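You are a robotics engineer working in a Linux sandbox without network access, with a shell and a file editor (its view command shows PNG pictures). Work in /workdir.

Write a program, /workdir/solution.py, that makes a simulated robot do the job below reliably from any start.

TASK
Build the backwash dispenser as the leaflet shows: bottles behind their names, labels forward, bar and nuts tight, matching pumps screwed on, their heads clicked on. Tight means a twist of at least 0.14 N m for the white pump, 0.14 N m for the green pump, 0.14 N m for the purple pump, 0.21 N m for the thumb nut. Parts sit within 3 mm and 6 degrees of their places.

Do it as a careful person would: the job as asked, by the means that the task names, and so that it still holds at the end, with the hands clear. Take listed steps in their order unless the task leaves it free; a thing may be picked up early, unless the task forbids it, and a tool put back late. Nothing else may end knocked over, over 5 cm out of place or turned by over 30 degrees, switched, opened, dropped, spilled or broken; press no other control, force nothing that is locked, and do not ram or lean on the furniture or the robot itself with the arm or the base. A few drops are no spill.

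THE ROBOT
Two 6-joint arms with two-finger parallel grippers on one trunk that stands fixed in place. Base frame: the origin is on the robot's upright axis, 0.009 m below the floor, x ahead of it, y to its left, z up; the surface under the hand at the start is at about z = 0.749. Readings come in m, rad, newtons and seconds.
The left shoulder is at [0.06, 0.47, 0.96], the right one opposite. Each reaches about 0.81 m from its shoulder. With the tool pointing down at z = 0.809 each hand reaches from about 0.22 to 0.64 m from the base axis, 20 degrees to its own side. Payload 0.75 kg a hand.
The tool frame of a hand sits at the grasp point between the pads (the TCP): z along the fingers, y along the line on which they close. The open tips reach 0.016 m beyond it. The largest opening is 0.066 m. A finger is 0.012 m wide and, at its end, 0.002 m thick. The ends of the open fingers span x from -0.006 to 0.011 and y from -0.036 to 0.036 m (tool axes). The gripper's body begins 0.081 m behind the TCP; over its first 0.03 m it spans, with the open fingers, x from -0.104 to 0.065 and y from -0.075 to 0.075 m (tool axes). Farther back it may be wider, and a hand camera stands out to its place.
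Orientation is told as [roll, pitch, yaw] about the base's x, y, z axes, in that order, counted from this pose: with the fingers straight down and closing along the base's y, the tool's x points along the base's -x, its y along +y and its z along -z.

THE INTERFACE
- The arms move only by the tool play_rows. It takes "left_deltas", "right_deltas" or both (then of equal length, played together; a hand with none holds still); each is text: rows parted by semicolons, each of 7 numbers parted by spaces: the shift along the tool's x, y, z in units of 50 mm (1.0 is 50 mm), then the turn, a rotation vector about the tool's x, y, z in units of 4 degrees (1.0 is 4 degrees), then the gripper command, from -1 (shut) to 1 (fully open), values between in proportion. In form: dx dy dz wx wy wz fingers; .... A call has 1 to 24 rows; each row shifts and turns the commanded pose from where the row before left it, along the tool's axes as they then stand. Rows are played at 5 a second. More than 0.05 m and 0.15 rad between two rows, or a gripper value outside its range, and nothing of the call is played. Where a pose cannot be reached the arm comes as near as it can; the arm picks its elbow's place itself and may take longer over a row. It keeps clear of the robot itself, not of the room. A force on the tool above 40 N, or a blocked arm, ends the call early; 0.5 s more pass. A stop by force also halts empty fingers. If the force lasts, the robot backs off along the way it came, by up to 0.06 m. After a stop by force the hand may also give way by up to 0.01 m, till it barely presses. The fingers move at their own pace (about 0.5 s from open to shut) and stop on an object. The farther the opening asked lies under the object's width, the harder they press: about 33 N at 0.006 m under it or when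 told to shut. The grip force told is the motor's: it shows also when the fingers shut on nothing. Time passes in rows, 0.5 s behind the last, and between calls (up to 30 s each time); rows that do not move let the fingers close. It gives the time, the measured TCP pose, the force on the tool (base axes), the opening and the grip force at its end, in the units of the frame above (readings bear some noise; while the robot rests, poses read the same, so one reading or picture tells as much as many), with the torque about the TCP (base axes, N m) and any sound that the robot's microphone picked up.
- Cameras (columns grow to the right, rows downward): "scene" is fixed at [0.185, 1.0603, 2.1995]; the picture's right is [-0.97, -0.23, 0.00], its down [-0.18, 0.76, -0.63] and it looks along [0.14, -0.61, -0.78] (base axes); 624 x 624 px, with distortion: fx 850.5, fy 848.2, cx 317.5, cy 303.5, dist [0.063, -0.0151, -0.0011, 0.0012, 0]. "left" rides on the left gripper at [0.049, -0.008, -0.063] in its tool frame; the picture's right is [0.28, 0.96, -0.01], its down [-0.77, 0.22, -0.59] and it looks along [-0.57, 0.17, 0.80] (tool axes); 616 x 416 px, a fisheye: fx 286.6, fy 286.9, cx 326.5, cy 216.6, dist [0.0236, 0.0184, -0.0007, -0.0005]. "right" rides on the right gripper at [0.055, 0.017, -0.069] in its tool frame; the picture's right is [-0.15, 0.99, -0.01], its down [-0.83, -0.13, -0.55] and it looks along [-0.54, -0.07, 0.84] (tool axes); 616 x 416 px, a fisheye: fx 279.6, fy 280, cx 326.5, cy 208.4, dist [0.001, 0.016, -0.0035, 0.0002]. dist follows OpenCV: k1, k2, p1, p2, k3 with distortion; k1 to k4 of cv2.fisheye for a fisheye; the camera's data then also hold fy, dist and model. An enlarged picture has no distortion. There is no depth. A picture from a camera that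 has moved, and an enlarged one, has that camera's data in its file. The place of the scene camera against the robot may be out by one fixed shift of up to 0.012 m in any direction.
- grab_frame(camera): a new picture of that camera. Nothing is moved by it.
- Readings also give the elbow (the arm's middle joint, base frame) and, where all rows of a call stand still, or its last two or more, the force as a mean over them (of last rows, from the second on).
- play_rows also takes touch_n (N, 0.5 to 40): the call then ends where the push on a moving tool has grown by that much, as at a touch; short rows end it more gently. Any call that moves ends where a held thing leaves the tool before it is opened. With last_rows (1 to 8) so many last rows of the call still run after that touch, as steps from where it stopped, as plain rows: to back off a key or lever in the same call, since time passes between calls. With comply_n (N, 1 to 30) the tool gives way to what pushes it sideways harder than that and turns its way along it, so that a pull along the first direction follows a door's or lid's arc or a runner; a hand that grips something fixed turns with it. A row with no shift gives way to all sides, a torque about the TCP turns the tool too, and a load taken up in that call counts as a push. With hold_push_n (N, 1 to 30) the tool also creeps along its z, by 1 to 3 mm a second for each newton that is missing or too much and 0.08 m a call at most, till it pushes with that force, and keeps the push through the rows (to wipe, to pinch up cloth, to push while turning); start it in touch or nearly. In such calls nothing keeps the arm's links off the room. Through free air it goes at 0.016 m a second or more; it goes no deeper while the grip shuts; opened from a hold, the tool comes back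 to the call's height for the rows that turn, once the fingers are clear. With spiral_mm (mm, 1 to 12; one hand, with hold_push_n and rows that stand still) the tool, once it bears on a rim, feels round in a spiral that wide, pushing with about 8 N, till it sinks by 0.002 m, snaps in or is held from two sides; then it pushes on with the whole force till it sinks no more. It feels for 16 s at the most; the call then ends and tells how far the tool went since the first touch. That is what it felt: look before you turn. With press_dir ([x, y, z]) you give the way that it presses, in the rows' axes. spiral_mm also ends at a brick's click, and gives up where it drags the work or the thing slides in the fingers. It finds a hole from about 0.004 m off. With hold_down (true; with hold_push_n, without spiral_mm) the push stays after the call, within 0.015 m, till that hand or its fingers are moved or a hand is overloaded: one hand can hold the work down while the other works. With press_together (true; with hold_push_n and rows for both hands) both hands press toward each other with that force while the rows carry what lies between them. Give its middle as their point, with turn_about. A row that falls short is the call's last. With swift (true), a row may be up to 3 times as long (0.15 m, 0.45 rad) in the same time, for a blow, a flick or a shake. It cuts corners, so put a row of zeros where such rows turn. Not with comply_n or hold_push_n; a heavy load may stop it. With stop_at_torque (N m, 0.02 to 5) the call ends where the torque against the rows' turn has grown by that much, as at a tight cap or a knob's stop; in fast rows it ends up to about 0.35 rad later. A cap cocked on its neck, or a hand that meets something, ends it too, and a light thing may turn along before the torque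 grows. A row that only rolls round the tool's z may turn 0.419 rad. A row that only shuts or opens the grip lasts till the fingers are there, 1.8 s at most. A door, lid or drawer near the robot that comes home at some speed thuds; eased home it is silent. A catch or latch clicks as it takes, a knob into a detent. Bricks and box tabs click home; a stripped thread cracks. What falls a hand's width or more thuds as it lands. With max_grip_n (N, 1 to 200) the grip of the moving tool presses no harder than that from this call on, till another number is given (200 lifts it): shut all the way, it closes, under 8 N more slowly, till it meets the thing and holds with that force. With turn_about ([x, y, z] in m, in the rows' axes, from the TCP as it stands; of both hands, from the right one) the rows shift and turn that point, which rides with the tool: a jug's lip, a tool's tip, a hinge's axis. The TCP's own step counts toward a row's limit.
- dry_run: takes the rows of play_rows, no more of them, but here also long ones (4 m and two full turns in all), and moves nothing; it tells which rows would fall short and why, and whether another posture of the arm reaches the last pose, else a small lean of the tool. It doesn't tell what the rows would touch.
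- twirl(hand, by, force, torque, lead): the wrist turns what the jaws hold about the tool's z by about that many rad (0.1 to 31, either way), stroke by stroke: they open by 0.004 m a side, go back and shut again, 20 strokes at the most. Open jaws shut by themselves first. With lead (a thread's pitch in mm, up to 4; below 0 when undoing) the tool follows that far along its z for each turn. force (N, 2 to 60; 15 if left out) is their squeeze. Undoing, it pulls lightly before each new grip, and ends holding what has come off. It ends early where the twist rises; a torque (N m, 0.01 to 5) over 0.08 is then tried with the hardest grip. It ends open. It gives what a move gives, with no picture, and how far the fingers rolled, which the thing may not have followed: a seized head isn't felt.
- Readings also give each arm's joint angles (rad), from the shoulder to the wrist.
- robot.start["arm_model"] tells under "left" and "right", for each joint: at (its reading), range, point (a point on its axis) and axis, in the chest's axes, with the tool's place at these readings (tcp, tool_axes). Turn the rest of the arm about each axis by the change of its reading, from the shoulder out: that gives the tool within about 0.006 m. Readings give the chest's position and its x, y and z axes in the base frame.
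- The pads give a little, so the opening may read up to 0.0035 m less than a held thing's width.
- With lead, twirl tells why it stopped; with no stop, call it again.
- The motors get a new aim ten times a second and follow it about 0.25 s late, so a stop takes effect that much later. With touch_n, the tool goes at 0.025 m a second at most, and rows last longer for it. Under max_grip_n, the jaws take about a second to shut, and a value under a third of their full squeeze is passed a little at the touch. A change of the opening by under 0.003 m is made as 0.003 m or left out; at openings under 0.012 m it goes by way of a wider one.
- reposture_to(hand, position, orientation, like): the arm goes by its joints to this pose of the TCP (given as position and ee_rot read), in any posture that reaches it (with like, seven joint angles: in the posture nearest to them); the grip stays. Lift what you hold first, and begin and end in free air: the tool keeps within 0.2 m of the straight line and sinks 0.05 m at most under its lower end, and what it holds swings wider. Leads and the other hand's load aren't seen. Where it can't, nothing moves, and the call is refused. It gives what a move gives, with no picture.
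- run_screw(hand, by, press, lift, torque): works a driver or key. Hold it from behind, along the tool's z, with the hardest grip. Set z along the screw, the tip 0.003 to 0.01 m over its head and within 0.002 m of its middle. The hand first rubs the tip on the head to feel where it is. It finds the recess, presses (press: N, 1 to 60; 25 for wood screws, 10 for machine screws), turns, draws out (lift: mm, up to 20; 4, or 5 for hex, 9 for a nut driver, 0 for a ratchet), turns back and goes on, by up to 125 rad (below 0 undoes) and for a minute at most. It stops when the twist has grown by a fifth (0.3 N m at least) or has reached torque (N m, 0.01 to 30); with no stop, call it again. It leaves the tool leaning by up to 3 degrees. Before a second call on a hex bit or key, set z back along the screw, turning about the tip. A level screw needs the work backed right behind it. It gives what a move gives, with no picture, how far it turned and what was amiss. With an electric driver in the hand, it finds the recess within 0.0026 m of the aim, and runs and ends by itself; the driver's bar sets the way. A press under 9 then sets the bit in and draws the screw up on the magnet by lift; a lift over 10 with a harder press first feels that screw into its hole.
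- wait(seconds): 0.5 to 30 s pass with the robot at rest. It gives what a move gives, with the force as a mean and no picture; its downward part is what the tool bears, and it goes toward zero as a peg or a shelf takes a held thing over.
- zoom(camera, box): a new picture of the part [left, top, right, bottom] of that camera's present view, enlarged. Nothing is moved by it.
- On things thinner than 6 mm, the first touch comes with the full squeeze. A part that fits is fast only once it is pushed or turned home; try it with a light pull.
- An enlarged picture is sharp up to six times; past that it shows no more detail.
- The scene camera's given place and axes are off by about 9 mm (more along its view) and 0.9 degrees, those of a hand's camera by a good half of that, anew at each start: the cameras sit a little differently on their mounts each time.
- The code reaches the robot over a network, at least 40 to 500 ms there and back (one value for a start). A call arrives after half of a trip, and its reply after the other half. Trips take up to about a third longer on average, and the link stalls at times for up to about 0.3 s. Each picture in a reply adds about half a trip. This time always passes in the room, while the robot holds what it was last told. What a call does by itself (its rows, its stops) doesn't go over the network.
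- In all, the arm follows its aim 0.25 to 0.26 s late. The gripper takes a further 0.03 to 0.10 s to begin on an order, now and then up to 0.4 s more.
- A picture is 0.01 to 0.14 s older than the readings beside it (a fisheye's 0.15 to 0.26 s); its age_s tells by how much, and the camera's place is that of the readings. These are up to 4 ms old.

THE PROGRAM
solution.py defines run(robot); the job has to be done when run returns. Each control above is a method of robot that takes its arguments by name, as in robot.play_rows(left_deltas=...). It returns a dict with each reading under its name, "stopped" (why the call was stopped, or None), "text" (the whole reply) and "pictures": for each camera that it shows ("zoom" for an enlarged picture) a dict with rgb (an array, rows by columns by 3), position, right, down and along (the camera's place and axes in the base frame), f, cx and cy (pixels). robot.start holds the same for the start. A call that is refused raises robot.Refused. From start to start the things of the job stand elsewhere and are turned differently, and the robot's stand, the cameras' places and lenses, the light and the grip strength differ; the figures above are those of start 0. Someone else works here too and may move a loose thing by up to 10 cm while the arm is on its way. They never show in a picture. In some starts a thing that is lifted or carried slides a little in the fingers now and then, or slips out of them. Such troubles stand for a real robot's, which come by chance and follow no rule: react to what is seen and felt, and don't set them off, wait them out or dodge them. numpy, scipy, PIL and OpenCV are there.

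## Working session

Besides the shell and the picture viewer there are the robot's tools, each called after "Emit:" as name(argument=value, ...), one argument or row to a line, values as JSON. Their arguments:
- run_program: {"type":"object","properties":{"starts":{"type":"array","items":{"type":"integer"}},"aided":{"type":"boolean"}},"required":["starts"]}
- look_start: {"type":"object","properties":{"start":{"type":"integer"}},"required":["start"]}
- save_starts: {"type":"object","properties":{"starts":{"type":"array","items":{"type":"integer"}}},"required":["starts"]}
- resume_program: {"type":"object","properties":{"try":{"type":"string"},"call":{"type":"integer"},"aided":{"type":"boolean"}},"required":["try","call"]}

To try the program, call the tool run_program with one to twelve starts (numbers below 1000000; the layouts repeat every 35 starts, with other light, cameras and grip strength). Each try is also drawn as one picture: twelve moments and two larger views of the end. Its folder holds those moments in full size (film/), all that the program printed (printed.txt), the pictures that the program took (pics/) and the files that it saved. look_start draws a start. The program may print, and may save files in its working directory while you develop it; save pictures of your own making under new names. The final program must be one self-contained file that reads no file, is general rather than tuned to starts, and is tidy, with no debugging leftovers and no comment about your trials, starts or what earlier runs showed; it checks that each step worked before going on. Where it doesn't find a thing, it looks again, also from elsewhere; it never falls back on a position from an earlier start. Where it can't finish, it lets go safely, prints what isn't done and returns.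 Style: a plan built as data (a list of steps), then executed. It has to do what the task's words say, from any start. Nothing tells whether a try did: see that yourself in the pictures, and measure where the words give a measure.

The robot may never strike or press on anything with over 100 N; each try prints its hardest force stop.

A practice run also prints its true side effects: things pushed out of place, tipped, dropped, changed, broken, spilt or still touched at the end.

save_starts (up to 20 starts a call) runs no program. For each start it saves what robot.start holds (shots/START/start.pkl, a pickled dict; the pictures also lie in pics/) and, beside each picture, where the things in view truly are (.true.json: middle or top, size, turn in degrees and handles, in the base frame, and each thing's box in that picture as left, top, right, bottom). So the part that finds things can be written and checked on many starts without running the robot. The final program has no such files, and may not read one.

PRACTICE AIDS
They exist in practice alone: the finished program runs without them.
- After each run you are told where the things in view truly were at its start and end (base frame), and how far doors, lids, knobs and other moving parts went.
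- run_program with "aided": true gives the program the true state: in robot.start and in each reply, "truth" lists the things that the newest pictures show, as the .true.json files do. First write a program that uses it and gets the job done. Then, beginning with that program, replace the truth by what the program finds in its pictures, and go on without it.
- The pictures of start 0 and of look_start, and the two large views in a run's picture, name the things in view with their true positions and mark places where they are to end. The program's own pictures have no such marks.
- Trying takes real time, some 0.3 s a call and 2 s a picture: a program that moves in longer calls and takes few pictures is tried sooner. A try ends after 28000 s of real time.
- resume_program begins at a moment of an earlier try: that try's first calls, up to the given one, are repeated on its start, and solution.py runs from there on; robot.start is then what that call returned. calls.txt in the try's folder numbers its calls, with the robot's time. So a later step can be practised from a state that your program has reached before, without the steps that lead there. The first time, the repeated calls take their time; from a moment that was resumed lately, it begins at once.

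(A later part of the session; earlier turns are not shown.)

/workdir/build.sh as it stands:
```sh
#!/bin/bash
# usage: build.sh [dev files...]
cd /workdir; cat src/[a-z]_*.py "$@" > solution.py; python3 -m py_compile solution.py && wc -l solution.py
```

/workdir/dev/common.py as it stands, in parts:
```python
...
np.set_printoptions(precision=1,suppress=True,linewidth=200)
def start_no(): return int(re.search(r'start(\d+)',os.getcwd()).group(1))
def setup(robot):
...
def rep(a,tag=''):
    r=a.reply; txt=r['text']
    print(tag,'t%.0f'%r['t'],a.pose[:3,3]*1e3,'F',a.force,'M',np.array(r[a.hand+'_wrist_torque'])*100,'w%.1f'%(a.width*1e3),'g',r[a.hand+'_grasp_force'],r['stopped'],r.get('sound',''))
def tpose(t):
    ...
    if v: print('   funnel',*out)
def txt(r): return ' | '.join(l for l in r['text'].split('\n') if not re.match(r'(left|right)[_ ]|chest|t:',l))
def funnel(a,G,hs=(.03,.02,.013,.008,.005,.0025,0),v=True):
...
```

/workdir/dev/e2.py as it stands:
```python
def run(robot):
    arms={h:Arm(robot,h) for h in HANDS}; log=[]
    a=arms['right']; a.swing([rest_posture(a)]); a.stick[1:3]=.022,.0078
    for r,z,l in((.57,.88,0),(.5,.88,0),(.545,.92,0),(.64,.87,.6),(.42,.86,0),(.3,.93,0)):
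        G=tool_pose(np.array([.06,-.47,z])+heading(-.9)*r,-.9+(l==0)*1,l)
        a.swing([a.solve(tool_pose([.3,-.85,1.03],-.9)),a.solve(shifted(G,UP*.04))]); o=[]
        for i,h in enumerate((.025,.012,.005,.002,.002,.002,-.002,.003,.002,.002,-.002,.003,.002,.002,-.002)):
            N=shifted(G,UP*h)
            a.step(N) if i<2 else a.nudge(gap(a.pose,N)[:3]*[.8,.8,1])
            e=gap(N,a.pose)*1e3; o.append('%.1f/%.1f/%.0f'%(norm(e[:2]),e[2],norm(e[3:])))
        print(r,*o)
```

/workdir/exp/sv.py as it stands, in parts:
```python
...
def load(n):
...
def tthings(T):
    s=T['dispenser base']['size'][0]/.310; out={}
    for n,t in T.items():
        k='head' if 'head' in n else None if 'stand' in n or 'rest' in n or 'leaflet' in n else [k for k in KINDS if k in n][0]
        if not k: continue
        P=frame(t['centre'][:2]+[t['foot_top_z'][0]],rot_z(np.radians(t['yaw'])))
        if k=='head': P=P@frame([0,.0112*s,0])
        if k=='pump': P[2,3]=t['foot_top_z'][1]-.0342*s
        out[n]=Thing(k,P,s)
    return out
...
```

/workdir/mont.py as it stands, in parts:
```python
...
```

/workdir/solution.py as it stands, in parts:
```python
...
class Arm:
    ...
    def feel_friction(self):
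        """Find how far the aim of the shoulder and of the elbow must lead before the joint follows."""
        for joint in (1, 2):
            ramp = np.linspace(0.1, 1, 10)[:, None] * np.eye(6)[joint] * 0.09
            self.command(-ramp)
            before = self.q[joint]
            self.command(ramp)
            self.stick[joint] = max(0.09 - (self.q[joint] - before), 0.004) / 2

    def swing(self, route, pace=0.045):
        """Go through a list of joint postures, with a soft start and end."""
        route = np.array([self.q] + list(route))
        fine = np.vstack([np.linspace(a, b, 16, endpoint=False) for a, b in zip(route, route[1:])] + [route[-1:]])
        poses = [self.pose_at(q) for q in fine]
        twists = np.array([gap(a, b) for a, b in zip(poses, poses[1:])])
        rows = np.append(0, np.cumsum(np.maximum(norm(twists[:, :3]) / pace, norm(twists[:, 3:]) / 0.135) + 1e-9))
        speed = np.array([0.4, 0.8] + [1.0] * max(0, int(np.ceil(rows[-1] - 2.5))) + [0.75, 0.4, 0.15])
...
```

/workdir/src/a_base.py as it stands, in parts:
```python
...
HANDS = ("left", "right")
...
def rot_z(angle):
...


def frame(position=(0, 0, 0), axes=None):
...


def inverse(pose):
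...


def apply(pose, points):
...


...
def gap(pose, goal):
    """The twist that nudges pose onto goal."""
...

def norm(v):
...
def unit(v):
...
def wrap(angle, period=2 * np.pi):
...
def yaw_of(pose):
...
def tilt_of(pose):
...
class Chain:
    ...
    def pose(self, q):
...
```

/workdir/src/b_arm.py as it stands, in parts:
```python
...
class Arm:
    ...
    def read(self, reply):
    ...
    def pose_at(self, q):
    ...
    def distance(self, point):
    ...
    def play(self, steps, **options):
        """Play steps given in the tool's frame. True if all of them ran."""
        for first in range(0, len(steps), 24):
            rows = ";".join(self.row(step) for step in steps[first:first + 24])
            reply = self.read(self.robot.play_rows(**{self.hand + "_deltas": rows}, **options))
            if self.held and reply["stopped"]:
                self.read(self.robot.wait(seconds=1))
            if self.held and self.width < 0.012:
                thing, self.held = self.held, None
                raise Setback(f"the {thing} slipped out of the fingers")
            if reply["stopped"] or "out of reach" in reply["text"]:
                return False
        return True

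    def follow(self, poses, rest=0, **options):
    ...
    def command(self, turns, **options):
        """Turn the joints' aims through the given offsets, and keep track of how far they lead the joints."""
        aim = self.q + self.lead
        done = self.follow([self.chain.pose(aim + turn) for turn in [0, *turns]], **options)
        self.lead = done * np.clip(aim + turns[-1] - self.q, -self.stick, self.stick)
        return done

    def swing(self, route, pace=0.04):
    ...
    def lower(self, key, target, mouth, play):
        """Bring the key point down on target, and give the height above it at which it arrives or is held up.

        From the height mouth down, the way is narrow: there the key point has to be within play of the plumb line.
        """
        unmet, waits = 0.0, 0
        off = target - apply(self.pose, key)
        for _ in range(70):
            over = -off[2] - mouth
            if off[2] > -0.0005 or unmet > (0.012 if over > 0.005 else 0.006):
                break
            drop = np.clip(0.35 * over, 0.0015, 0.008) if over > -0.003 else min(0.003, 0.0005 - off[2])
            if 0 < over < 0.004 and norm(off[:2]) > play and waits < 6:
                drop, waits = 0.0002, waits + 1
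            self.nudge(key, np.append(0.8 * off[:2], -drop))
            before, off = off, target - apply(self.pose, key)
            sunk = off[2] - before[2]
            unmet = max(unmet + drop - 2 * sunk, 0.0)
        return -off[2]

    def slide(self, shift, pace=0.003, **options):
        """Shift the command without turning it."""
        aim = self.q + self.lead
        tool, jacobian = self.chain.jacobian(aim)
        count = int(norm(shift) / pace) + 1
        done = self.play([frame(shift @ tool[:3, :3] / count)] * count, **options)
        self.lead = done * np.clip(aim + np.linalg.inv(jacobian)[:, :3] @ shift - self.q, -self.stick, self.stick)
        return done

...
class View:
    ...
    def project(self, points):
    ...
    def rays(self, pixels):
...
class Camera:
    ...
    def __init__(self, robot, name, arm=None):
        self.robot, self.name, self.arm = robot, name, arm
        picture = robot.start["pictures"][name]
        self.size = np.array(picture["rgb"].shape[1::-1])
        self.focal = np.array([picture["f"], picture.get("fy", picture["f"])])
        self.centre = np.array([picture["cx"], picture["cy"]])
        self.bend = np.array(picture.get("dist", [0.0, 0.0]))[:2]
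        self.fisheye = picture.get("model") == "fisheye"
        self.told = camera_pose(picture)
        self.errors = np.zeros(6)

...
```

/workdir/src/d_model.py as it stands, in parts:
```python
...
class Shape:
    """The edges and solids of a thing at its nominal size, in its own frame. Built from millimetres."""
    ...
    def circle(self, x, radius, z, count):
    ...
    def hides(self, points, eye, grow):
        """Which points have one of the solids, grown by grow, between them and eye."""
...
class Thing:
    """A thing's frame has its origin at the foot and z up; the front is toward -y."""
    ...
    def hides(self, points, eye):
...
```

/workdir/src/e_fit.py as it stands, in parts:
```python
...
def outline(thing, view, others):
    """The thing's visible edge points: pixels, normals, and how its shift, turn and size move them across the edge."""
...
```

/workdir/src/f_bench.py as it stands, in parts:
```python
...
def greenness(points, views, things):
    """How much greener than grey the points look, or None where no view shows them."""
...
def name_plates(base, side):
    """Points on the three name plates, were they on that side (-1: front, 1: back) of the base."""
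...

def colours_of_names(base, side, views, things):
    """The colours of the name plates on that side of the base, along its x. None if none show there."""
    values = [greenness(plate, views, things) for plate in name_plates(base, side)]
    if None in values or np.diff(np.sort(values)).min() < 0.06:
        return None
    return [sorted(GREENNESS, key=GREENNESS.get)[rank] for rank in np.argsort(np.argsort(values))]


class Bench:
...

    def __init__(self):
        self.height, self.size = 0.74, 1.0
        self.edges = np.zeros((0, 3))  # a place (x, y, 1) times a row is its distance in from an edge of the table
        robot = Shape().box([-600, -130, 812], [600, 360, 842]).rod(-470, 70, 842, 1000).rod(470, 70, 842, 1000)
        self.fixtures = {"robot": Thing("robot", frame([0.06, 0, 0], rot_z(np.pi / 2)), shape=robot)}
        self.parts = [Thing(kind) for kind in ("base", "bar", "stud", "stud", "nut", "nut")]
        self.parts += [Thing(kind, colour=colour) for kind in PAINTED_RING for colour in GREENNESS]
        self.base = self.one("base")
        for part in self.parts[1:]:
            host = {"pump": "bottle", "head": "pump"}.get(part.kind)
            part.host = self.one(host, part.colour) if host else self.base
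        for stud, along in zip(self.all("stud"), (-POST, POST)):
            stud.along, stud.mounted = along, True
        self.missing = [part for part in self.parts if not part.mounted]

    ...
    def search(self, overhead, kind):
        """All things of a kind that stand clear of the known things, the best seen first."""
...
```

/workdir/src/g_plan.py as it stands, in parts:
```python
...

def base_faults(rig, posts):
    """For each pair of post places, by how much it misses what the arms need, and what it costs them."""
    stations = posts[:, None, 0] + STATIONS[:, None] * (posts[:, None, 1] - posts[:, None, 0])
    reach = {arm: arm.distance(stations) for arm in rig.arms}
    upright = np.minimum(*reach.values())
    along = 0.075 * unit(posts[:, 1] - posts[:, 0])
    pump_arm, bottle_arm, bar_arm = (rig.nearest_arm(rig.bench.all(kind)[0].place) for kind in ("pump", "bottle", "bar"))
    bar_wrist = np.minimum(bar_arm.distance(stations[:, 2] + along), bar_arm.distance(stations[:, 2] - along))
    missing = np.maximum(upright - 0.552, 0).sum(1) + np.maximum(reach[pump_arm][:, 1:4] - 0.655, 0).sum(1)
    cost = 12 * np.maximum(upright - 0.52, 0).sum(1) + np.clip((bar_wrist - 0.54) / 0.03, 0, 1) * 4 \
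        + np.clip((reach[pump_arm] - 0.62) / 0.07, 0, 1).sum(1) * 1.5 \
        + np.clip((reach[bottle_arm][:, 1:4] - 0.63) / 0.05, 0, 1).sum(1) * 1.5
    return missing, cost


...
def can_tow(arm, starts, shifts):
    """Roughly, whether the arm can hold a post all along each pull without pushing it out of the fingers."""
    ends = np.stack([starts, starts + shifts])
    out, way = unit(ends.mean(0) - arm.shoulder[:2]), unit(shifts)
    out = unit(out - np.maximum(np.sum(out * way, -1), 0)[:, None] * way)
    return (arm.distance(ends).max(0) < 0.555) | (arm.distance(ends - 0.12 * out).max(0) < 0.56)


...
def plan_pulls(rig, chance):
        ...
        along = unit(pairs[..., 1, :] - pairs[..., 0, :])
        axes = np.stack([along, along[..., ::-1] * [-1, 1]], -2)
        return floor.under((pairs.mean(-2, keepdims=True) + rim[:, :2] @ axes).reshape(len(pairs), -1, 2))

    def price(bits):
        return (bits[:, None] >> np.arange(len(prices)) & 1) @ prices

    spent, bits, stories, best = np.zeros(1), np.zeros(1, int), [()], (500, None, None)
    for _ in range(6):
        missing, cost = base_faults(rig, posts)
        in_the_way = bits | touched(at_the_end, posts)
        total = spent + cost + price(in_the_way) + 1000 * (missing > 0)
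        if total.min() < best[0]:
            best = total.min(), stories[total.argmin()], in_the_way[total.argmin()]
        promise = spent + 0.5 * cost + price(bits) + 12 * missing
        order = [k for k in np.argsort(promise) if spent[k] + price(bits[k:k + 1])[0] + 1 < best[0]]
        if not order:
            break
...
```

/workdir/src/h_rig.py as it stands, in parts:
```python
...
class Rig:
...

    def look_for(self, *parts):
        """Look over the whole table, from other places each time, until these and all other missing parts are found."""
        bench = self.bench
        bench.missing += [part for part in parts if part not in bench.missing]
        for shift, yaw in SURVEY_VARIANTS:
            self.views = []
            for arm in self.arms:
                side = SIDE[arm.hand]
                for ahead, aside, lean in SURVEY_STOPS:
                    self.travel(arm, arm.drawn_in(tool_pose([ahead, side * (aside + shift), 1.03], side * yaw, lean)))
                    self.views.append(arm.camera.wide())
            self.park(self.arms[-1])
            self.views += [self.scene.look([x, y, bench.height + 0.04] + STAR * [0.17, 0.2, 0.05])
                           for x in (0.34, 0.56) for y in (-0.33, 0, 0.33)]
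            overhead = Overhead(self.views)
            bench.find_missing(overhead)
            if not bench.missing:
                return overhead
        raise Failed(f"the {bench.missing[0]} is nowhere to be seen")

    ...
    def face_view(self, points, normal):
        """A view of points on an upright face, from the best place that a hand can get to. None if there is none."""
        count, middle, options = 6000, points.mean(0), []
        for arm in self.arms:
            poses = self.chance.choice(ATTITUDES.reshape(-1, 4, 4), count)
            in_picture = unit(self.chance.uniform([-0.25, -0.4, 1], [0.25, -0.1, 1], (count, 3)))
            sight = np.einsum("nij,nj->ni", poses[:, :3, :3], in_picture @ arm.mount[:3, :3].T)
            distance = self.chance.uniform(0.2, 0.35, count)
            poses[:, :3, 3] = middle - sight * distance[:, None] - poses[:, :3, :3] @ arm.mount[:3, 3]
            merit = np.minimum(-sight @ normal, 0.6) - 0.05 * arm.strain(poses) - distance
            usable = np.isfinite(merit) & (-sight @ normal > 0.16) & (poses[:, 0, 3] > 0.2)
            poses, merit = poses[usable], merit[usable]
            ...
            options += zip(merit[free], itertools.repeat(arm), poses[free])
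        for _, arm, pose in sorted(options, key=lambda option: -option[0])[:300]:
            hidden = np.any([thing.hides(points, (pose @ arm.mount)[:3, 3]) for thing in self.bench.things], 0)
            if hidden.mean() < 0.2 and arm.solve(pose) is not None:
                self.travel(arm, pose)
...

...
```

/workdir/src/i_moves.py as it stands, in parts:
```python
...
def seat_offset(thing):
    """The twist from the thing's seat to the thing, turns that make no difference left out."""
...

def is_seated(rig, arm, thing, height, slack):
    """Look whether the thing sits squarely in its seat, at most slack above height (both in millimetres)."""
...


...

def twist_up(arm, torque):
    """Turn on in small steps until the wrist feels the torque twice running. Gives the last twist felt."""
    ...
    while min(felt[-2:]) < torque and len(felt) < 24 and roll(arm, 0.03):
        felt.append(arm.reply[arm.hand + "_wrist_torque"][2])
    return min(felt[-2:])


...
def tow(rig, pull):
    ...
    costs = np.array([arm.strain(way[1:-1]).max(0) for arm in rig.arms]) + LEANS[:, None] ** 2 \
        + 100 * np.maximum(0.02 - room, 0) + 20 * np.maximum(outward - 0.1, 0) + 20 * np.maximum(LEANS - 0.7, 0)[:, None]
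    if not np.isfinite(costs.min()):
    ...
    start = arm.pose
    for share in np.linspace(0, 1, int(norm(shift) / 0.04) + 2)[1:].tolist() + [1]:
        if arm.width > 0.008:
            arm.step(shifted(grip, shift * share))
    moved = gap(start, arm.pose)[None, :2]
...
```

```bash
cd /workdir; mkdir -p cache/ck; cat > dev/log.py <<'E'


# ======================= dev only
import pickle,os,re,time,glob,traceback
np.set_printoptions(precision=1,suppress=True,linewidth=220)
LOG=open('log.txt','w',buffering=1); G=dict(n=0,t=0,pic=0,rig=None,truth={},im=0,trace=None)
def log(*a): print('%d/%.0f'%(G['n'],G['t']),*a,file=LOG)
def start_no(): return int(re.search(r'start(\d+)',os.getcwd()).group(1))
def txt(r): return ' | '.join(l for l in r['text'].split('\n') if l and not re.match(r'(left|right)[_ ]|chest|t:',l))
class Spy:
    def __init__(s,r): s.r=r; s.start=r.start
    def __getattr__(s,k):
        f=getattr(s.r,k)
        if k=='Refused': return f
        def g(**kw):
            G['n']+=1; r=f(**kw); G['t']=r.get('t',G['t'])
            if k in('play_rows','wait') and txt(r): log('   !!',txt(r)[:230])
            if 'truth' in r: T=r['truth']; G['truth']=T['things'] if isinstance(T,dict) else T
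            return r
        return g
def tr(thing):
    c=[t for t in G['truth'] if (thing.colour or '') in t['name'] and t['name'].endswith(thing.kind)]
    if not c or thing.pose is None: return ''
    t=min(c,key=lambda t:norm(np.array(t['centre'])-thing.place)); return 'T%s y%d t%d'%(np.int_(np.array(t['centre'])*1e3),t['yaw'],t['tilt'])
def ps(P): return '%s y%.1f t%.1f'%(P[:3,3]*1e3,np.degrees(yaw_of(P)),np.degrees(tilt_of(P)))
def overlay(v,thing,others,size=420):
    im=np.ascontiguousarray((255*(v.rgb[...,::-1]/255.)**.8).astype(np.uint8)); k=size/im.shape[0]; im=cv2.resize(im,None,fx=k,fy=k,interpolation=cv2.INTER_AREA)
    for x in (outline(thing,v,others)[0]+.5)*k-.5: cv2.circle(im,tuple((x*16).astype(int)),18,(0,0,255),-1,cv2.LINE_AA,4)
    return im
_fit=fit
def fit(thing,views,spread,others=()):
    s=_fit(thing,views,spread,others); G['fit']=(s,thing,others); return s
def patch(o,name):
    old=getattr(o,name) if o else globals()[name]
    def deco(f):
        w=lambda *a,**k:f(old,*a,**k)
        setattr(o,name,w) if o else globals().__setitem__(name,w)
    return deco
@patch(Bench,'refit')
def _(old,self,thing,views,spread,*a,**k):
    P=thing.pose; ok=old(self,thing,views,spread,*a,**k); s,t,others=G['fit']; G['im']+=1
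    log('  fit#%d'%G['im'],thing,'%.2f'%s,'' if ok else 'NO',gap(P,t.pose)*1e3,ps(t.pose),tr(thing))
    try: cv2.imwrite('f%03d.jpg'%G['im'],np.hstack([overlay(v,t,others) for v in views[:3]]))
    except Exception as e: log('overlay',e)
    return ok
@patch(Arm,'nudge')
def _(old,self,key,shift,*a,**k):
    r=old(self,key,shift,*a,**k)
    if G['trace'] is not None: e=(apply(self.pose,key)-G['target'])*1e3; G['trace'].append('%.1f/%.1f'%(norm(e[:2]),e[2]))
    return r
@patch(Arm,'lower')
def _(old,self,key,target,mouth,*a,**k):
    e=(apply(self.pose,key)-target)*1e3; G['trace']=['%.1f/%.1f'%(norm(e[:2]),e[2])]; G['target']=target
    try: return old(self,key,target,mouth,*a,**k)
    finally: log('  lower m%.1f'%(mouth*1e3),*G['trace'],'F',self.force); G['trace']=None
@patch(Rig,'route')
def _(old,self,arm,goal):
    r=old(self,arm,goal)
    if G.get('routes'): log('  route',arm.hand,*[np.int_(arm.pose_at(q)[:3,3]*1e3) for q in r])
    return r
@patch(Rig,'look_for')
def _(old,self,*parts):
    log(' look_for',*map(str,parts)); P={t:t.pose for t in self.bench.parts}
    try: return old(self,*parts)
    finally:
        for t in self.bench.parts:
            if t.pose is not None and t.kind!='stud' and (P[t] is None or np.abs(P[t]-t.pose)[:3,3].max()>.003): log('   found',t,ps(t.pose),'s%.3f'%t.size)
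@patch(None,'pick')
def _(old,rig,thing,leg):
    T=thing.pose@leg.grip; log(' pick',thing,leg.arm.hand,'lean %.1f cost %.1f'%(np.pi-tilt_of(T),leg.cost),'r %.2f->%.2f'%(leg.arm.distance(thing.place),leg.arm.distance(leg.goal[:3,3])),'to',ps(leg.goal)); return old(rig,thing,leg)
@patch(None,'grasp')
def _(old,arm,thing):
    try: return old(arm,thing)
    finally: log('  grasp w%.1f g%.0f'%(arm.width*1e3,arm.reply[arm.hand+'_grasp_force']),arm.pose[:3,3]*1e3,tr(thing))
@patch(None,'is_seated')
def _(old,rig,arm,thing,*a):
    r=old(rig,arm,thing,*a); log('  seated',thing,r,seat_offset(thing)*1e3); return r
@patch(None,'roll')
def _(old,arm,angle,*a,**k):
    q=arm.q[5]; r=old(arm,angle,*a,**k); m=arm.reply[arm.hand+'_wrist_torque'][2]
    if angle>1: log('  roll %.2f M%.2f'%(abs(arm.q[5]-q),m),arm.pose[:3,3]*1e3)
    G.setdefault('felt',[]).append(m); return r
@patch(None,'twist_up')
def _(old,*a):
    G['felt']=[]; r=old(*a); log('  twist',*G['felt']); return r
@patch(None,'tow')
def _(old,rig,pull): log(' tow',pull.end,pull.start*1e3,pull.goal*1e3); return old(rig,pull)
@patch(None,'colours_of_names')
def _(old,base,side,views,things):
    r=old(base,side,views,things); log('  names',side,[greenness(p,views,things) for p in name_plates(base,side)],r)
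    im=views[-1].rgb[...,::-1].copy()
    for x in views[-1].project(name_plates(base,side).reshape(-1,3)): cv2.circle(im,tuple(x.astype(int)),1,(0,0,255),-1)
    cv2.imwrite('names%d.jpg'%side,im); return r
def checkpoint(rig,k):
    B=rig.bench
    D=dict(k=k,n=G['n'],arms=[(a.errors,a.told_mount,a.lead,a.fingers) for a in rig.arms],scene=rig.scene.errors,B=(B.height,B.size,B.edges),
      fix={n:(t.pose,t.size,t.shape.__dict__) for n,t in B.fixtures.items()},parts=[{**t.__dict__,'shape':None,'host':t.host and B.parts.index(t.host)} for t in B.parts])
    pickle.dump(D,open('/workdir/cache/ck/%d_%.1f.pkl'%(start_no(),G['t']),'wb'))
@patch(Rig,'__init__')
def _(old,rig,robot):
    old(rig,robot); G['rig']=rig; D=G.get('ck')
    if D:
        B=rig.bench
        for a,x in zip(rig.arms,D['arms']): a.errors,a.told_mount,a.lead,a.fingers=x
        rig.scene.errors=D['scene']; B.height,B.size,B.edges=D['B']; B.missing=[]
        for n,(P,s,d) in D['fix'].items(): sh=Shape(); sh.__dict__.update(d); B.fixtures[n]=Thing(n,P,s,sh)
        for t,d in zip(B.parts,D['parts']): t.__dict__.update({**d,'shape':t.shape,'host':None if d['host'] is None else B.parts[d['host']]})
def judge(robot):
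    T=robot.grab_frame(camera='scene').get('truth')
    if not T: return
    T=G['truth']; b=[t for t in T if t['name']=='dispenser base'][0]; s=b['size'][0]/.31; B=frame(b['centre'][:2]+[b['foot_top_z'][0]],rot_z(np.radians(b['yaw'])))
    for t in sorted(T,key=lambda t:t['name'].split()[-1]):
        k=t['name'].split()[-1]; top={'bottle':130,'bar':109,'nut':122.7,'pump':151.2,'head':163.7}.get(k)
        if top: p=apply(inverse(B),t['centre'][:2]+[t['foot_top_z'][1]])*1e3/s; log('J',t['name'],p-[0,0,top],'%d'%wrap(t['yaw']-b['yaw'],360),t['tilt'])
_run=run
def run(robot):
    robot=Spy(robot); k0=0; G['t']=robot.start['t']
    if robot.start['t']>1:
        f=min(glob.glob('/workdir/cache/ck/%d_*.pkl'%start_no()),key=lambda f:abs(float(f.split('_')[-1][:-4])-robot.start['t']))
        G['ck']=pickle.load(open(f,'rb')); k0=G['ck']['k']; G['n']=G['ck']['n']; log('resume',f)
        robot.start={**robot.start,**robot.wait(seconds=.5)}
        robot.start['pictures']={c:robot.grab_frame(camera=c)['pictures'][c] for c in HANDS+('scene',)}
    def wrapped(k,st):
        def f(rig,*a):
            if k<k0 or k>=G.get('stop',99): return
            if k and not any(x.held for x in rig.arms) and not rig.bench.missing: checkpoint(rig,k)
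            log('STEP',k,st.text,'cpu%.0f'%time.process_time())
            try: return st.action(rig,*a)
            except Exception as e: log('EXC',type(e).__name__,e); raise
        return st._replace(action=f)
    PLAN[:]=[wrapped(k,st) for k,st in enumerate(PLAN)]
    try: _run(robot)
    except Exception: log(traceback.format_exc()); print(traceback.format_exc()[-300:])
    judge(robot)
E
./build.sh dev/log.py
```

```text
2096 solution.py
```

Emit:
run_program(
  starts=[7,45],
  aided=true,
)

```text
start 7: the program ran to its end; ended at 264 s after 144 calls; force stops 0; side effects: none; picture: runs/032_start7/film.png
truly, at the start (base frame, m): dispenser base middle [0.42, 0.029, 0.798], turned -90.0 degrees; white shampoo bottle middle [0.528, 0.204, 0.796], turned 97.0 degrees; green conditioner bottle middle [0.386, 0.329, 0.796], turned -81.0 degrees; purple toner bottle middle [0.461, 0.355, 0.796], turned -110.0 degrees; locking bar middle [0.253, 0.357, 0.752], turned -58.0 degrees; white pump middle [0.452, -0.387, 0.813], turned -32.0 degrees; white pump head middle [0.259, -0.364, 0.747], turned -110.0 degrees; green pump middle [0.463, -0.324, 0.813], turned 37.0 degrees; green pump head middle [0.358, -0.178, 0.747], turned 103.0 degrees; purple pump middle [0.473, -0.262, 0.813], turned -100.0 degrees; purple pump head middle [0.245, -0.303, 0.747], turned -72.0 degrees; thumb nut middle [0.283, -0.135, 0.743], turned -134.0 degrees; thumb nut middle [0.327, -0.268, 0.743], turned 124.0 degrees; pump stand middle [0.463, -0.324, 0.787], turned -100.0 degrees
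truly, at the end (base frame, m): dispenser base middle [0.354, -0.014, 0.798], turned -60.0 degrees; white shampoo bottle middle [0.528, 0.204, 0.796], turned 97.0 degrees; green conditioner bottle middle [0.386, 0.329, 0.796], turned -81.0 degrees; purple toner bottle middle [0.461, 0.355, 0.796], turned -110.0 degrees; locking bar middle [0.253, 0.357, 0.752], turned -58.0 degrees; white pump middle [0.452, -0.387, 0.813], turned -32.0 degrees; white pump head middle [0.259, -0.364, 0.747], turned -110.0 degrees; green pump middle [0.463, -0.324, 0.813], turned 37.0 degrees; green pump head middle [0.315, -0.188, 0.747], turned -164.0 degrees; purple pump middle [0.473, -0.262, 0.813], turned -100.0 degrees; purple pump head middle [0.245, -0.303, 0.747], turned -72.0 degrees; thumb nut middle [0.283, -0.135, 0.743], turned -134.0 degrees; thumb nut middle [0.327, -0.268, 0.743], turned 124.0 degrees
Stopped: the names don't show. Not done: read the names on the base; stand the white bottle behind its name; stand the green bottle behind its name; stand the purple bottle behind its name; lay the locking bar on; screw thumb nut 1 tight; screw thumb nut 2 tight; screw the white pump tight; screw the green pump tight; screw the purple pump tight; click the white head on; click the green head on; click the purple head on

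start 45: the program ran to its end; ended at 493 s after 282 calls; force stops 0; side effects: none; picture: runs/032_start45/film.png
truly, at the start (base frame, m): dispenser base middle [0.47, -0.015, 0.793], turned -81.0 degrees; white shampoo bottle middle [0.333, 0.335, 0.792], turned -100.0 degrees; green conditioner bottle middle [0.472, 0.227, 0.792], turned -74.0 degrees; purple toner bottle middle [0.564, 0.414, 0.792], turned -113.0 degrees; locking bar middle [0.288, 0.147, 0.749], turned 95.0 degrees; white pump middle [0.522, -0.352, 0.808], turned 58.0 degrees; white pump head middle [0.257, -0.255, 0.744], turned -53.0 degrees; green pump middle [0.561, -0.4, 0.808], turned -20.0 degrees; green pump head middle [0.234, -0.314, 0.744], turned -103.0 degrees; purple pump middle [0.484, -0.305, 0.808], turned 14.0 degrees; purple pump head middle [0.371, -0.447, 0.744], turned -58.0 degrees; thumb nut middle [0.304, -0.088, 0.741], turned -107.0 degrees; thumb nut middle [0.352, -0.239, 0.741], turned -113.0 degrees; bar rest middle [0.29, 0.149, 0.74], turned -102.0 degrees; pump stand middle [0.522, -0.352, 0.783], turned -51.0 degrees; leaflet middle [0.715, -0.054, 0.865], turned -74.0 degrees
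truly, at the end (base frame, m): dispenser base middle [0.373, -0.027, 0.793], turned -105.0 degrees; white shampoo bottle middle [0.333, 0.335, 0.792], turned -100.0 degrees; green conditioner bottle middle [0.472, 0.227, 0.792], turned -74.0 degrees; purple toner bottle middle [0.564, 0.414, 0.792], turned -113.0 degrees; locking bar middle [0.288, 0.147, 0.749], turned 95.0 degrees; white pump middle [0.522, -0.352, 0.808], turned 58.0 degrees; white pump head middle [0.257, -0.255, 0.744], turned -53.0 degrees; green pump middle [0.561, -0.4, 0.808], turned -20.0 degrees; green pump head middle [0.234, -0.314, 0.744], turned -103.0 degrees; purple pump middle [0.484, -0.305, 0.808], turned 14.0 degrees; purple pump head middle [0.371, -0.447, 0.744], turned -58.0 degrees; thumb nut middle [0.321, -0.273, 0.741], turned -128.0 degrees; thumb nut middle [0.371, -0.273, 0.741], turned -121.0 degrees
Stopped: the names don't show. Not done: read the names on the base; stand the white bottle behind its name; stand the green bottle behind its name; stand the purple bottle behind its name; lay the locking bar on; screw thumb nut 1 tight; screw thumb nut 2 tight; screw the white pump tight; screw the green pump tight; screw the purple pump tight; click the white head on; click the green head on; click the purple head on
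```

```bash
cd /workdir; grep -v found runs/032_start45/log.txt | cut -c1-200; grep names runs/032_start7/log.txt; python3 mont.py v/a.png 4 400 runs/032_start*/names*.jpg
```

```text
0/0 STEP 0 find the parts cpu0
37/73  look_for
61/120 STEP 1 find the bottles' labels cpu14
63/135 STEP 2 bring the base within reach cpu14
63/135  pick nut right lean 0.0 cost 1.1 r 0.37->0.37 to [ 370.  -275.   732.3] y-7.5 t0.0
67/151   fit#1 nut 0.76  [-0.6 -0.6  2.   0.   0.   0. ] [ 352.7 -240.6  734.7] y0.0 t0.0 T[ 352 -239  741] y-113 t0
70/156   lower m12.0 3.8/15.8 2.7/8.6 2.2/-0.8 F [2.1 1.9 4.1]
71/158   grasp w25.2 g33 [ 353.5 -240.4  752.2] T[ 353 -239  741] y-113 t0
74/161   fit#2 nut 0.82  [-0.2 -0.1  0.1  0.  -2.1 -0.3] [ 352.2 -241.   765. ] y0.3 t0.3 T[ 352 -239  771] y-113 t1
76/164   fit#3 nut 0.82  [-0.1 -0.1 -0.3 -1.7  0.3 -0.1] [ 369.  -274.1  766.9] y-7.2 t0.4 T[ 369 -273  773] y-120 t0
89/181   lower m0.0 0.3/24.9 0.6/17.8 0.6/11.2 1.1/7.4 0.7/4.4 0.4/3.1 1.1/3.3 1.3/3.1 1.4/2.5 1.3/2.1 1.5/1.8 1.6/1.4 1.6/1.0 F [ 2.7  2.6 17.9]
93/186   fit#4 nut 0.76  [-0.3 -0.   2.4  0.   0.   0. ] [ 371.  -274.2  734.7] y-7.9 t0.0 T[ 371 -273  741] y-121 t0
93/186  pick nut right lean 0.0 cost 1.4 r 0.45->0.33 to [ 320.  -275.   732.3] y-22.5 t0.0
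98/195   fit#5 nut 0.79  [-0.5 -1.   2.2  0.   0.  -0. ] [304.9 -90.6 734.6] y-0.0 t0.0 T[304 -88 741] y-107 t0
107/206   lower m12.0 3.0/19.3 1.4/15.0 1.1/14.0 0.3/12.2 0.8/9.5 0.9/7.9 0.7/4.3 0.7/2.0 0.3/-1.2 F [-3.3 -6.6  3.7]
108/208   grasp w24.8 g33 [305.7 -87.5 752.1] T[304 -88 741] y-106 t0
111/211   fit#6 nut 0.84  [-0.  -0.3 -0.5  3.1 -2.2 -0.1] [304.5 -89.9 763.7] y0.0 t0.1 T[304 -88 771] y-106 t0
115/219   fit#7 nut 0.78  [ 0.5  0.3 -0.2  4.5 -4.7  0.4] [ 323.4 -272.6  770.7] y-22.5 t1.1 T[ 323 -271  778] y-129 t1
127/234   lower m0.0 1.4/23.6 2.0/15.4 0.9/11.0 0.8/6.5 0.4/3.9 2.3/2.7 1.7/2.4 1.7/2.2 1.8/1.9 2.0/1.6 1.9/0.5 1.9/0.4 F [ 5.2  1.5 18.9]
131/240   fit#8 nut 0.72  [-0.6  0.1  1.9  0.   0.  -0. ] [ 321.2 -274.2  734.2] y-22.9 t0.0 T[ 321 -273  741] y-128 t0
131/240  tow 0 [ 493.3 -148.7] [ 348.1 -203.1]
136/249   fit#9 base 0.84  [ 0.2 -0.   0.1  0.   0.   0.3] [471.  -15.3 733.2] y99.6 t0.0 T[470 -15 793] y-81 t0
144/260   lower m12.0 3.2/16.4 1.8/11.4 1.0/5.6 1.3/4.4 0.3/0.7 1.0/-2.2 F [0.9 0.8 3.3]
146/264    !! stopped in row 6 (right hand): the held thing left the tool; the commanded pose is now the measured one
152/272   fit#10 base 0.70  [11.   6.3 -0.   0.   0.  82.8] [463.2 -20.9 733.2] y96.0 t0.0 T[463 -20 793] y-84 t0
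152/272   fit#11 base 0.71  [ 0.   0.  -0.   0.   0.  -0.3] [463.2 -20.9 733.1] y96.0 t0.0 T[463 -20 793] y-84 t0
152/272  tow 0 [ 477.3 -155.5] [ 339.5 -193.1]
155/279   fit#12 base 0.83  [ 0.4  0.2 -0.   0.   0.  -0.3] [463.6 -20.7 733.1] y96.0 t0.0 T[463 -20 793] y-84 t0
167/295   lower m12.0 0.3/21.4 0.4/17.8 0.9/13.8 1.2/11.0 1.4/10.8 0.5/10.0 0.8/8.1 1.1/4.5 1.2/1.0 1.9/-1.8 F [3.7 2.6 1.6]
170/301    !! stopped in row 6 (right hand): the held thing left the tool; the commanded pose is now the measured one
176/309   fit#13 base 0.62  [13.9  9.2  0.3  0.   0.  95.1] [442.8 -27.3 733.4] y87.2 t0.0 T[442 -26 793] y-93 t0
176/309   fit#14 base 0.62  [-0.1  0.   0.   0.   0.   0.7] [442.7 -27.3 733.5] y87.2 t0.0 T[442 -26 793] y-93 t0
176/309  tow 0 [ 436.1 -162.5] [ 337.9 -158.4]
179/316   fit#15 base 0.67  [-0.4  0.   0.9  0.   0.   2.5] [442.3 -27.3 734.4] y87.3 t0.0 T[442 -26 793] y-93 t0
191/333   lower m12.0 1.7/21.7 0.6/18.2 0.8/14.3 0.8/14.3 0.6/12.7 1.6/9.9 1.3/7.5 1.0/5.2 0.9/1.7 0.8/-0.7 F [2.2 1.2 3.1]
202/350   fit#16 base 0.80  [ 5.3  6.8 -0.7  0.   0.  11.7] [393.3 -27.9 733.6] y66.5 t0.0 T[393 -27 793] y-114 t0
202/350   fit#17 base 0.80  [ 0.   0.  -0.   0.   0.  -0.2] [393.3 -27.8 733.6] y66.5 t0.0 T[393 -27 793] y-114 t0
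202/350  tow 1 [447.3  96.3] [419.7 108.2]
208/369   fit#18 base 0.78  [ 0.1  1.1 -0.1  0.   0.   1.8] [393.4 -26.7 733.5] y66.6 t0.0 T[393 -27 793] y-114 t0
213/376   lower m12.0 2.1/11.3 2.9/4.1 3.8/-8.6 F [-4.4  4.8  3.3]
221/387   fit#19 base 0.75  [  4.1  -7.   -0.4   0.    0.  -45.2] [386.8 -22.1 733. ] y70.0 t0.0 T[386 -22 793] y-110 t0
221/387   fit#20 base 0.75  [ 0.   0.  -0.   0.   0.   0.1] [386.8 -22.1 733. ] y70.0 t0.0 T[386 -22 793] y-110 t0
221/387  tow 1 [433.1 105.1] [418.7 108.8]
224/394   fit#21 base 0.79  [0.1 0.1 0.2 0.  0.  2. ] [386.8 -22.  733.3] y70.1 t0.0 T[386 -22 793] y-110 t0
238/412   lower m12.0 0.8/22.9 0.9/17.6 0.8/16.2 0.3/14.1 0.8/11.3 0.7/10.8 0.2/9.2 0.2/9.2 0.5/7.9 0.6/5.8 0.3/2.0 0.7/-1.7 F [-8.5  8.8  1. ]
247/423   fit#22 base 0.77  [ 0.8 -2.3 -0.3  0.   0.  -8.4] [381.4 -18.5 732.9] y72.8 t0.0 T[381 -18 793] y-107 t0
247/423   fit#23 base 0.77  [ 0.  0. -0.  0.  0.  0.] [381.4 -18.5 732.9] y72.8 t0.0 T[381 -18 793] y-107 t0
247/423  tow 1 [421.5 110.8] [410.4  96.3]
250/430   fit#24 base 0.75  [-0.1 -0.   0.1  0.   0.   1. ] [381.3 -18.5 733.1] y72.8 t0.0 T[381 -18 793] y-107 t0
259/442   lower m12.0 0.5/21.7 0.9/17.9 0.8/14.6 0.3/11.1 1.0/8.2 1.2/2.2 0.4/-1.2 F [-6.7  7.8  1. ]
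268/455   fit#25 base 0.77  [-7.1 -7.6 -0.1  0.   0.  32.8] [373.4 -27.5 733. ] y74.8 t0.0 T[373 -27 793] y-105 t0
268/455   fit#26 base 0.78  [ 0.  -0.   0.   0.   0.   0.1] [373.5 -27.5 733. ] y74.8 t0.0 T[373 -27 793] y-105 t0
268/455 STEP 3 read the names on the base cpu32
273/471   names 1 [np.float64(-0.18440687656402588), np.float64(0.15430843830108643), None] None
277/481   names -1 [np.float64(-0.016742825508117676), np.float64(-0.013509094715118408), np.float64(-0.012387573719024658)] None
277/481 EXC Setback the names don't show
282/493 J locking bar [-149.  -129.6  -90.6] -160 0
282/493 J white shampoo bottle [-346.  -134.9  -11.7] 5 0
282/493 J green conditioner bottle [-276.3   30.5  -11.7] 31 0
282/493 J purple toner bottle [-484.8   71.7  -11.7] -8 0
282/493 J white pump head [ 255.2  -54.1 -142.3] 52 0
282/493 J green pump head [ 319.4  -61.2 -142.3] 2 0
282/493 J purple pump head [ 414.2  108.9 -142.3] 47 0
282/493 J thumb nut [ 256.    13.7 -108.4] -23 0
282/493 J thumb nut [ 242.8   63.  -108.4] -16 0
282/493 J white pump [280.8 232.5 -16.6] 163 0
282/493 J green pump [317.8 283.6 -16.6] 85 0
282/493 J purple pump [244.5 182.7 -16.6] 119 0
127/220 STEP 3 read the names on the base cpu19
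133/236   names 1 [np.float64(-0.18876802921295166), np.float64(0.15553998947143555), None] None
139/252   names -1 [np.float64(0.00540614128112793), np.float64(-0.004659771919250488), np.float64(-0.005057811737060547)] None
139/252 EXC Setback the names don't show
```

View /workdir/v/a.png

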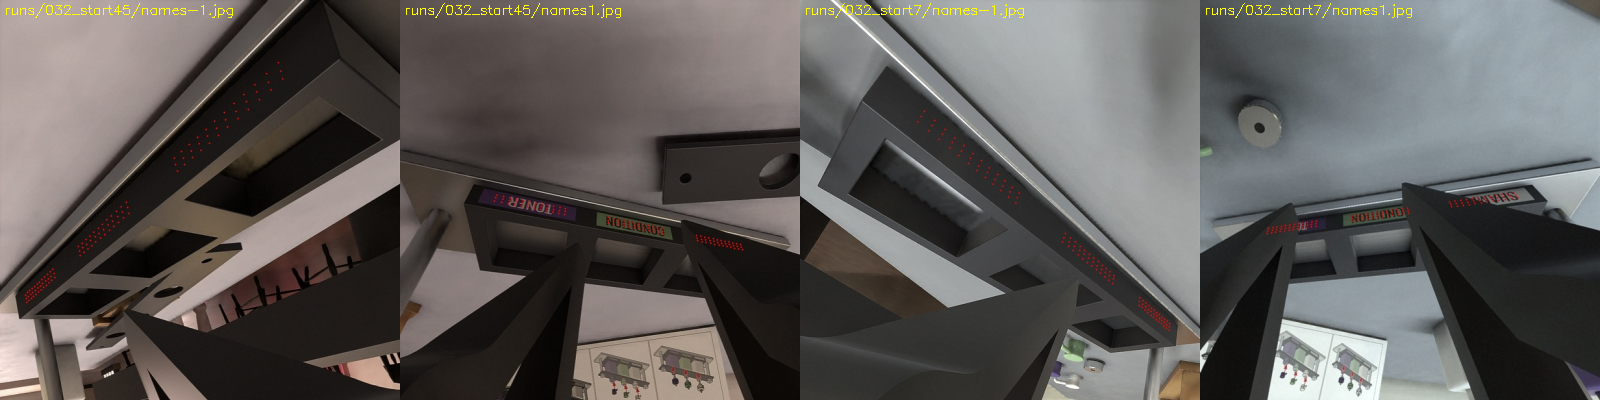

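```bash
cd /workdir; cat > ed.py <<'E'
import glob
def sub(a,b,n=1):
    fs=[f for f in glob.glob('/workdir/src/*.py')+['/workdir/dev/log.py'] if a in open(f).read()]
    assert len(fs)==1,(fs,a); s=open(fs[0]).read(); assert s.count(a)==n,(s.count(a),a); open(fs[0],'w').write(s.replace(a,b))
def between(a,z,b):
    fs=[f for f in glob.glob('/workdir/src/*.py')+['/workdir/dev/log.py'] if a in open(f).read()]
    assert len(fs)==1,(fs,a); s=open(fs[0]).read(); i=s.index(a); j=s.index(z,i) if z else len(s); open(fs[0],'w').write(s[:i]+b+s[j:])
E
python3 - <<'E'
from ed import *
sub('''        aim = self.q + self.lead
        done = self.follow([self.chain.pose(aim + turn) for turn in [0, *turns]], **options)
        self.lead = done * np.clip(aim + turns[-1] - self.q, -self.stick, self.stick)
        return done
''','''        before = self.q
        done = self.follow([self.chain.pose(self.q + self.lead + turn) for turn in [0, *turns]], **options)
        self.lead = done * self.lead_after(turns[-1], self.q - before)
        return done

    def lead_after(self, asked, moved):
        """A joint that has moved is at the limit of its friction, whatever the sums say."""
        lead, limit = self.lead + asked - moved, 0.8 * self.stick * np.sign(moved)
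        sure = np.clip(np.abs(moved) / 0.002 - 0.3, 0, 1) * (asked * moved > 0)
        return np.clip(lead + sure * (limit - lead), -self.stick, self.stick)
''')
sub('''        aim = self.q + self.lead
        tool, jacobian = self.chain.jacobian(aim)
''','''        before = self.q
        tool, jacobian = self.chain.jacobian(self.q + self.lead)
''')
sub("done * np.clip(aim + np.linalg.inv(jacobian)[:, :3] @ shift - self.q, -self.stick, self.stick)","done * self.lead_after(np.linalg.inv(jacobian)[:, :3] @ shift, self.q - before)")
sub("if off[2] > -0.0005 or unmet","if off[2] > -0.0005 or self.force[2] > 10 or unmet")
sub("self.chance.uniform([-0.25, -0.4, 1], [0.25, -0.1, 1]","self.chance.uniform([-0.25, -0.5, 1], [0.25, -0.25, 1]")
sub('''            hidden = np.any([thing.hides(points, (pose @ arm.mount)[:3, 3]) for thing in self.bench.things], 0)
            if hidden.mean() < 0.2 and''','''            rays = unit(apply(inverse(pose @ arm.mount), points))
            hidden = (rays[:, 1] > -0.15) | (rays[:, 1] < -0.6) | (np.abs(rays[:, 0]) > 0.6)  # fingers, picture's border
            hidden |= np.any([thing.hides(points, (pose @ arm.mount)[:3, 3]) for thing in self.bench.things], 0)
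            if hidden.mean() < 0.1 and''')
sub("out = unit(out - np.maximum(np.sum(out * way, -1), 0)[:, None] * way)","""along = np.sum(out * way, -1)[:, None]
    out = unit(unit(out - along * way) + np.clip(along, -0.5, 0) * way)""")
sub('whether the arm can hold a post all along each pull without pushing it out of the fingers','whether the arm can hold a post all along each pull with a finger behind it')
sub("20 * np.maximum(outward - 0.1, 0)","20 * np.maximum(outward - 0.1, 0) + 12 * outward ** 2")
sub('''    for share in np.linspace(0, 1, int(norm(shift) / 0.04) + 2)[1:].tolist() + [1]:
        if arm.width > 0.008:
''','''    for share in np.linspace(0, 1, int(norm(shift) / 0.04) + 2)[1:].tolist() + [1] * 3:
        if arm.width > 0.008 and norm((gap(grip, arm.pose)[:3] - shift)[:2]) > 0.002:
''')
sub("def base_faults(rig, posts):","def base_faults(rig, posts, limit):")
sub("upright - 0.552","upright - limit")
sub('''    for _ in range(6):
        missing, cost = base_faults(rig, posts)''','''    for count in range(6):
        missing, cost = base_faults(rig, posts, 0.547 if count else 0.556)''')
sub('''def checkpoint''','''RAW=[]
@patch(Arm,'lead_after')
def _(old,self,asked,moved): RAW.append((G['n'],self.hand=='left',*self.q,*asked,*moved,*self.force)); return old(self,asked,moved)
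@patch(Arm,'step')
def _(old,self,goal,*a,**k):
    r=old(self,goal,*a,**k)
    if self.fingers<-.9 and not self.held: log('   pull',gap(goal,self.pose)*1e3,'lean %.1f'%(np.pi-tilt_of(goal)),'Ftool',self.force@self.pose[:3,:3],'w%.1f'%(self.width*1e3))
    return r
def checkpoint''')
sub("    judge(robot)\n","    judge(robot); np.save('raw.npy',np.array(RAW))\n")
E
./build.sh dev/log.py; grep STEP runs/032_start7/log.txt
```

```text
2113 solution.py
0/0 STEP 0 find the parts cpu0
61/112 STEP 1 find the bottles' labels cpu16
61/112 STEP 2 bring the base within reach cpu16
127/220 STEP 3 read the names on the base cpu19
```

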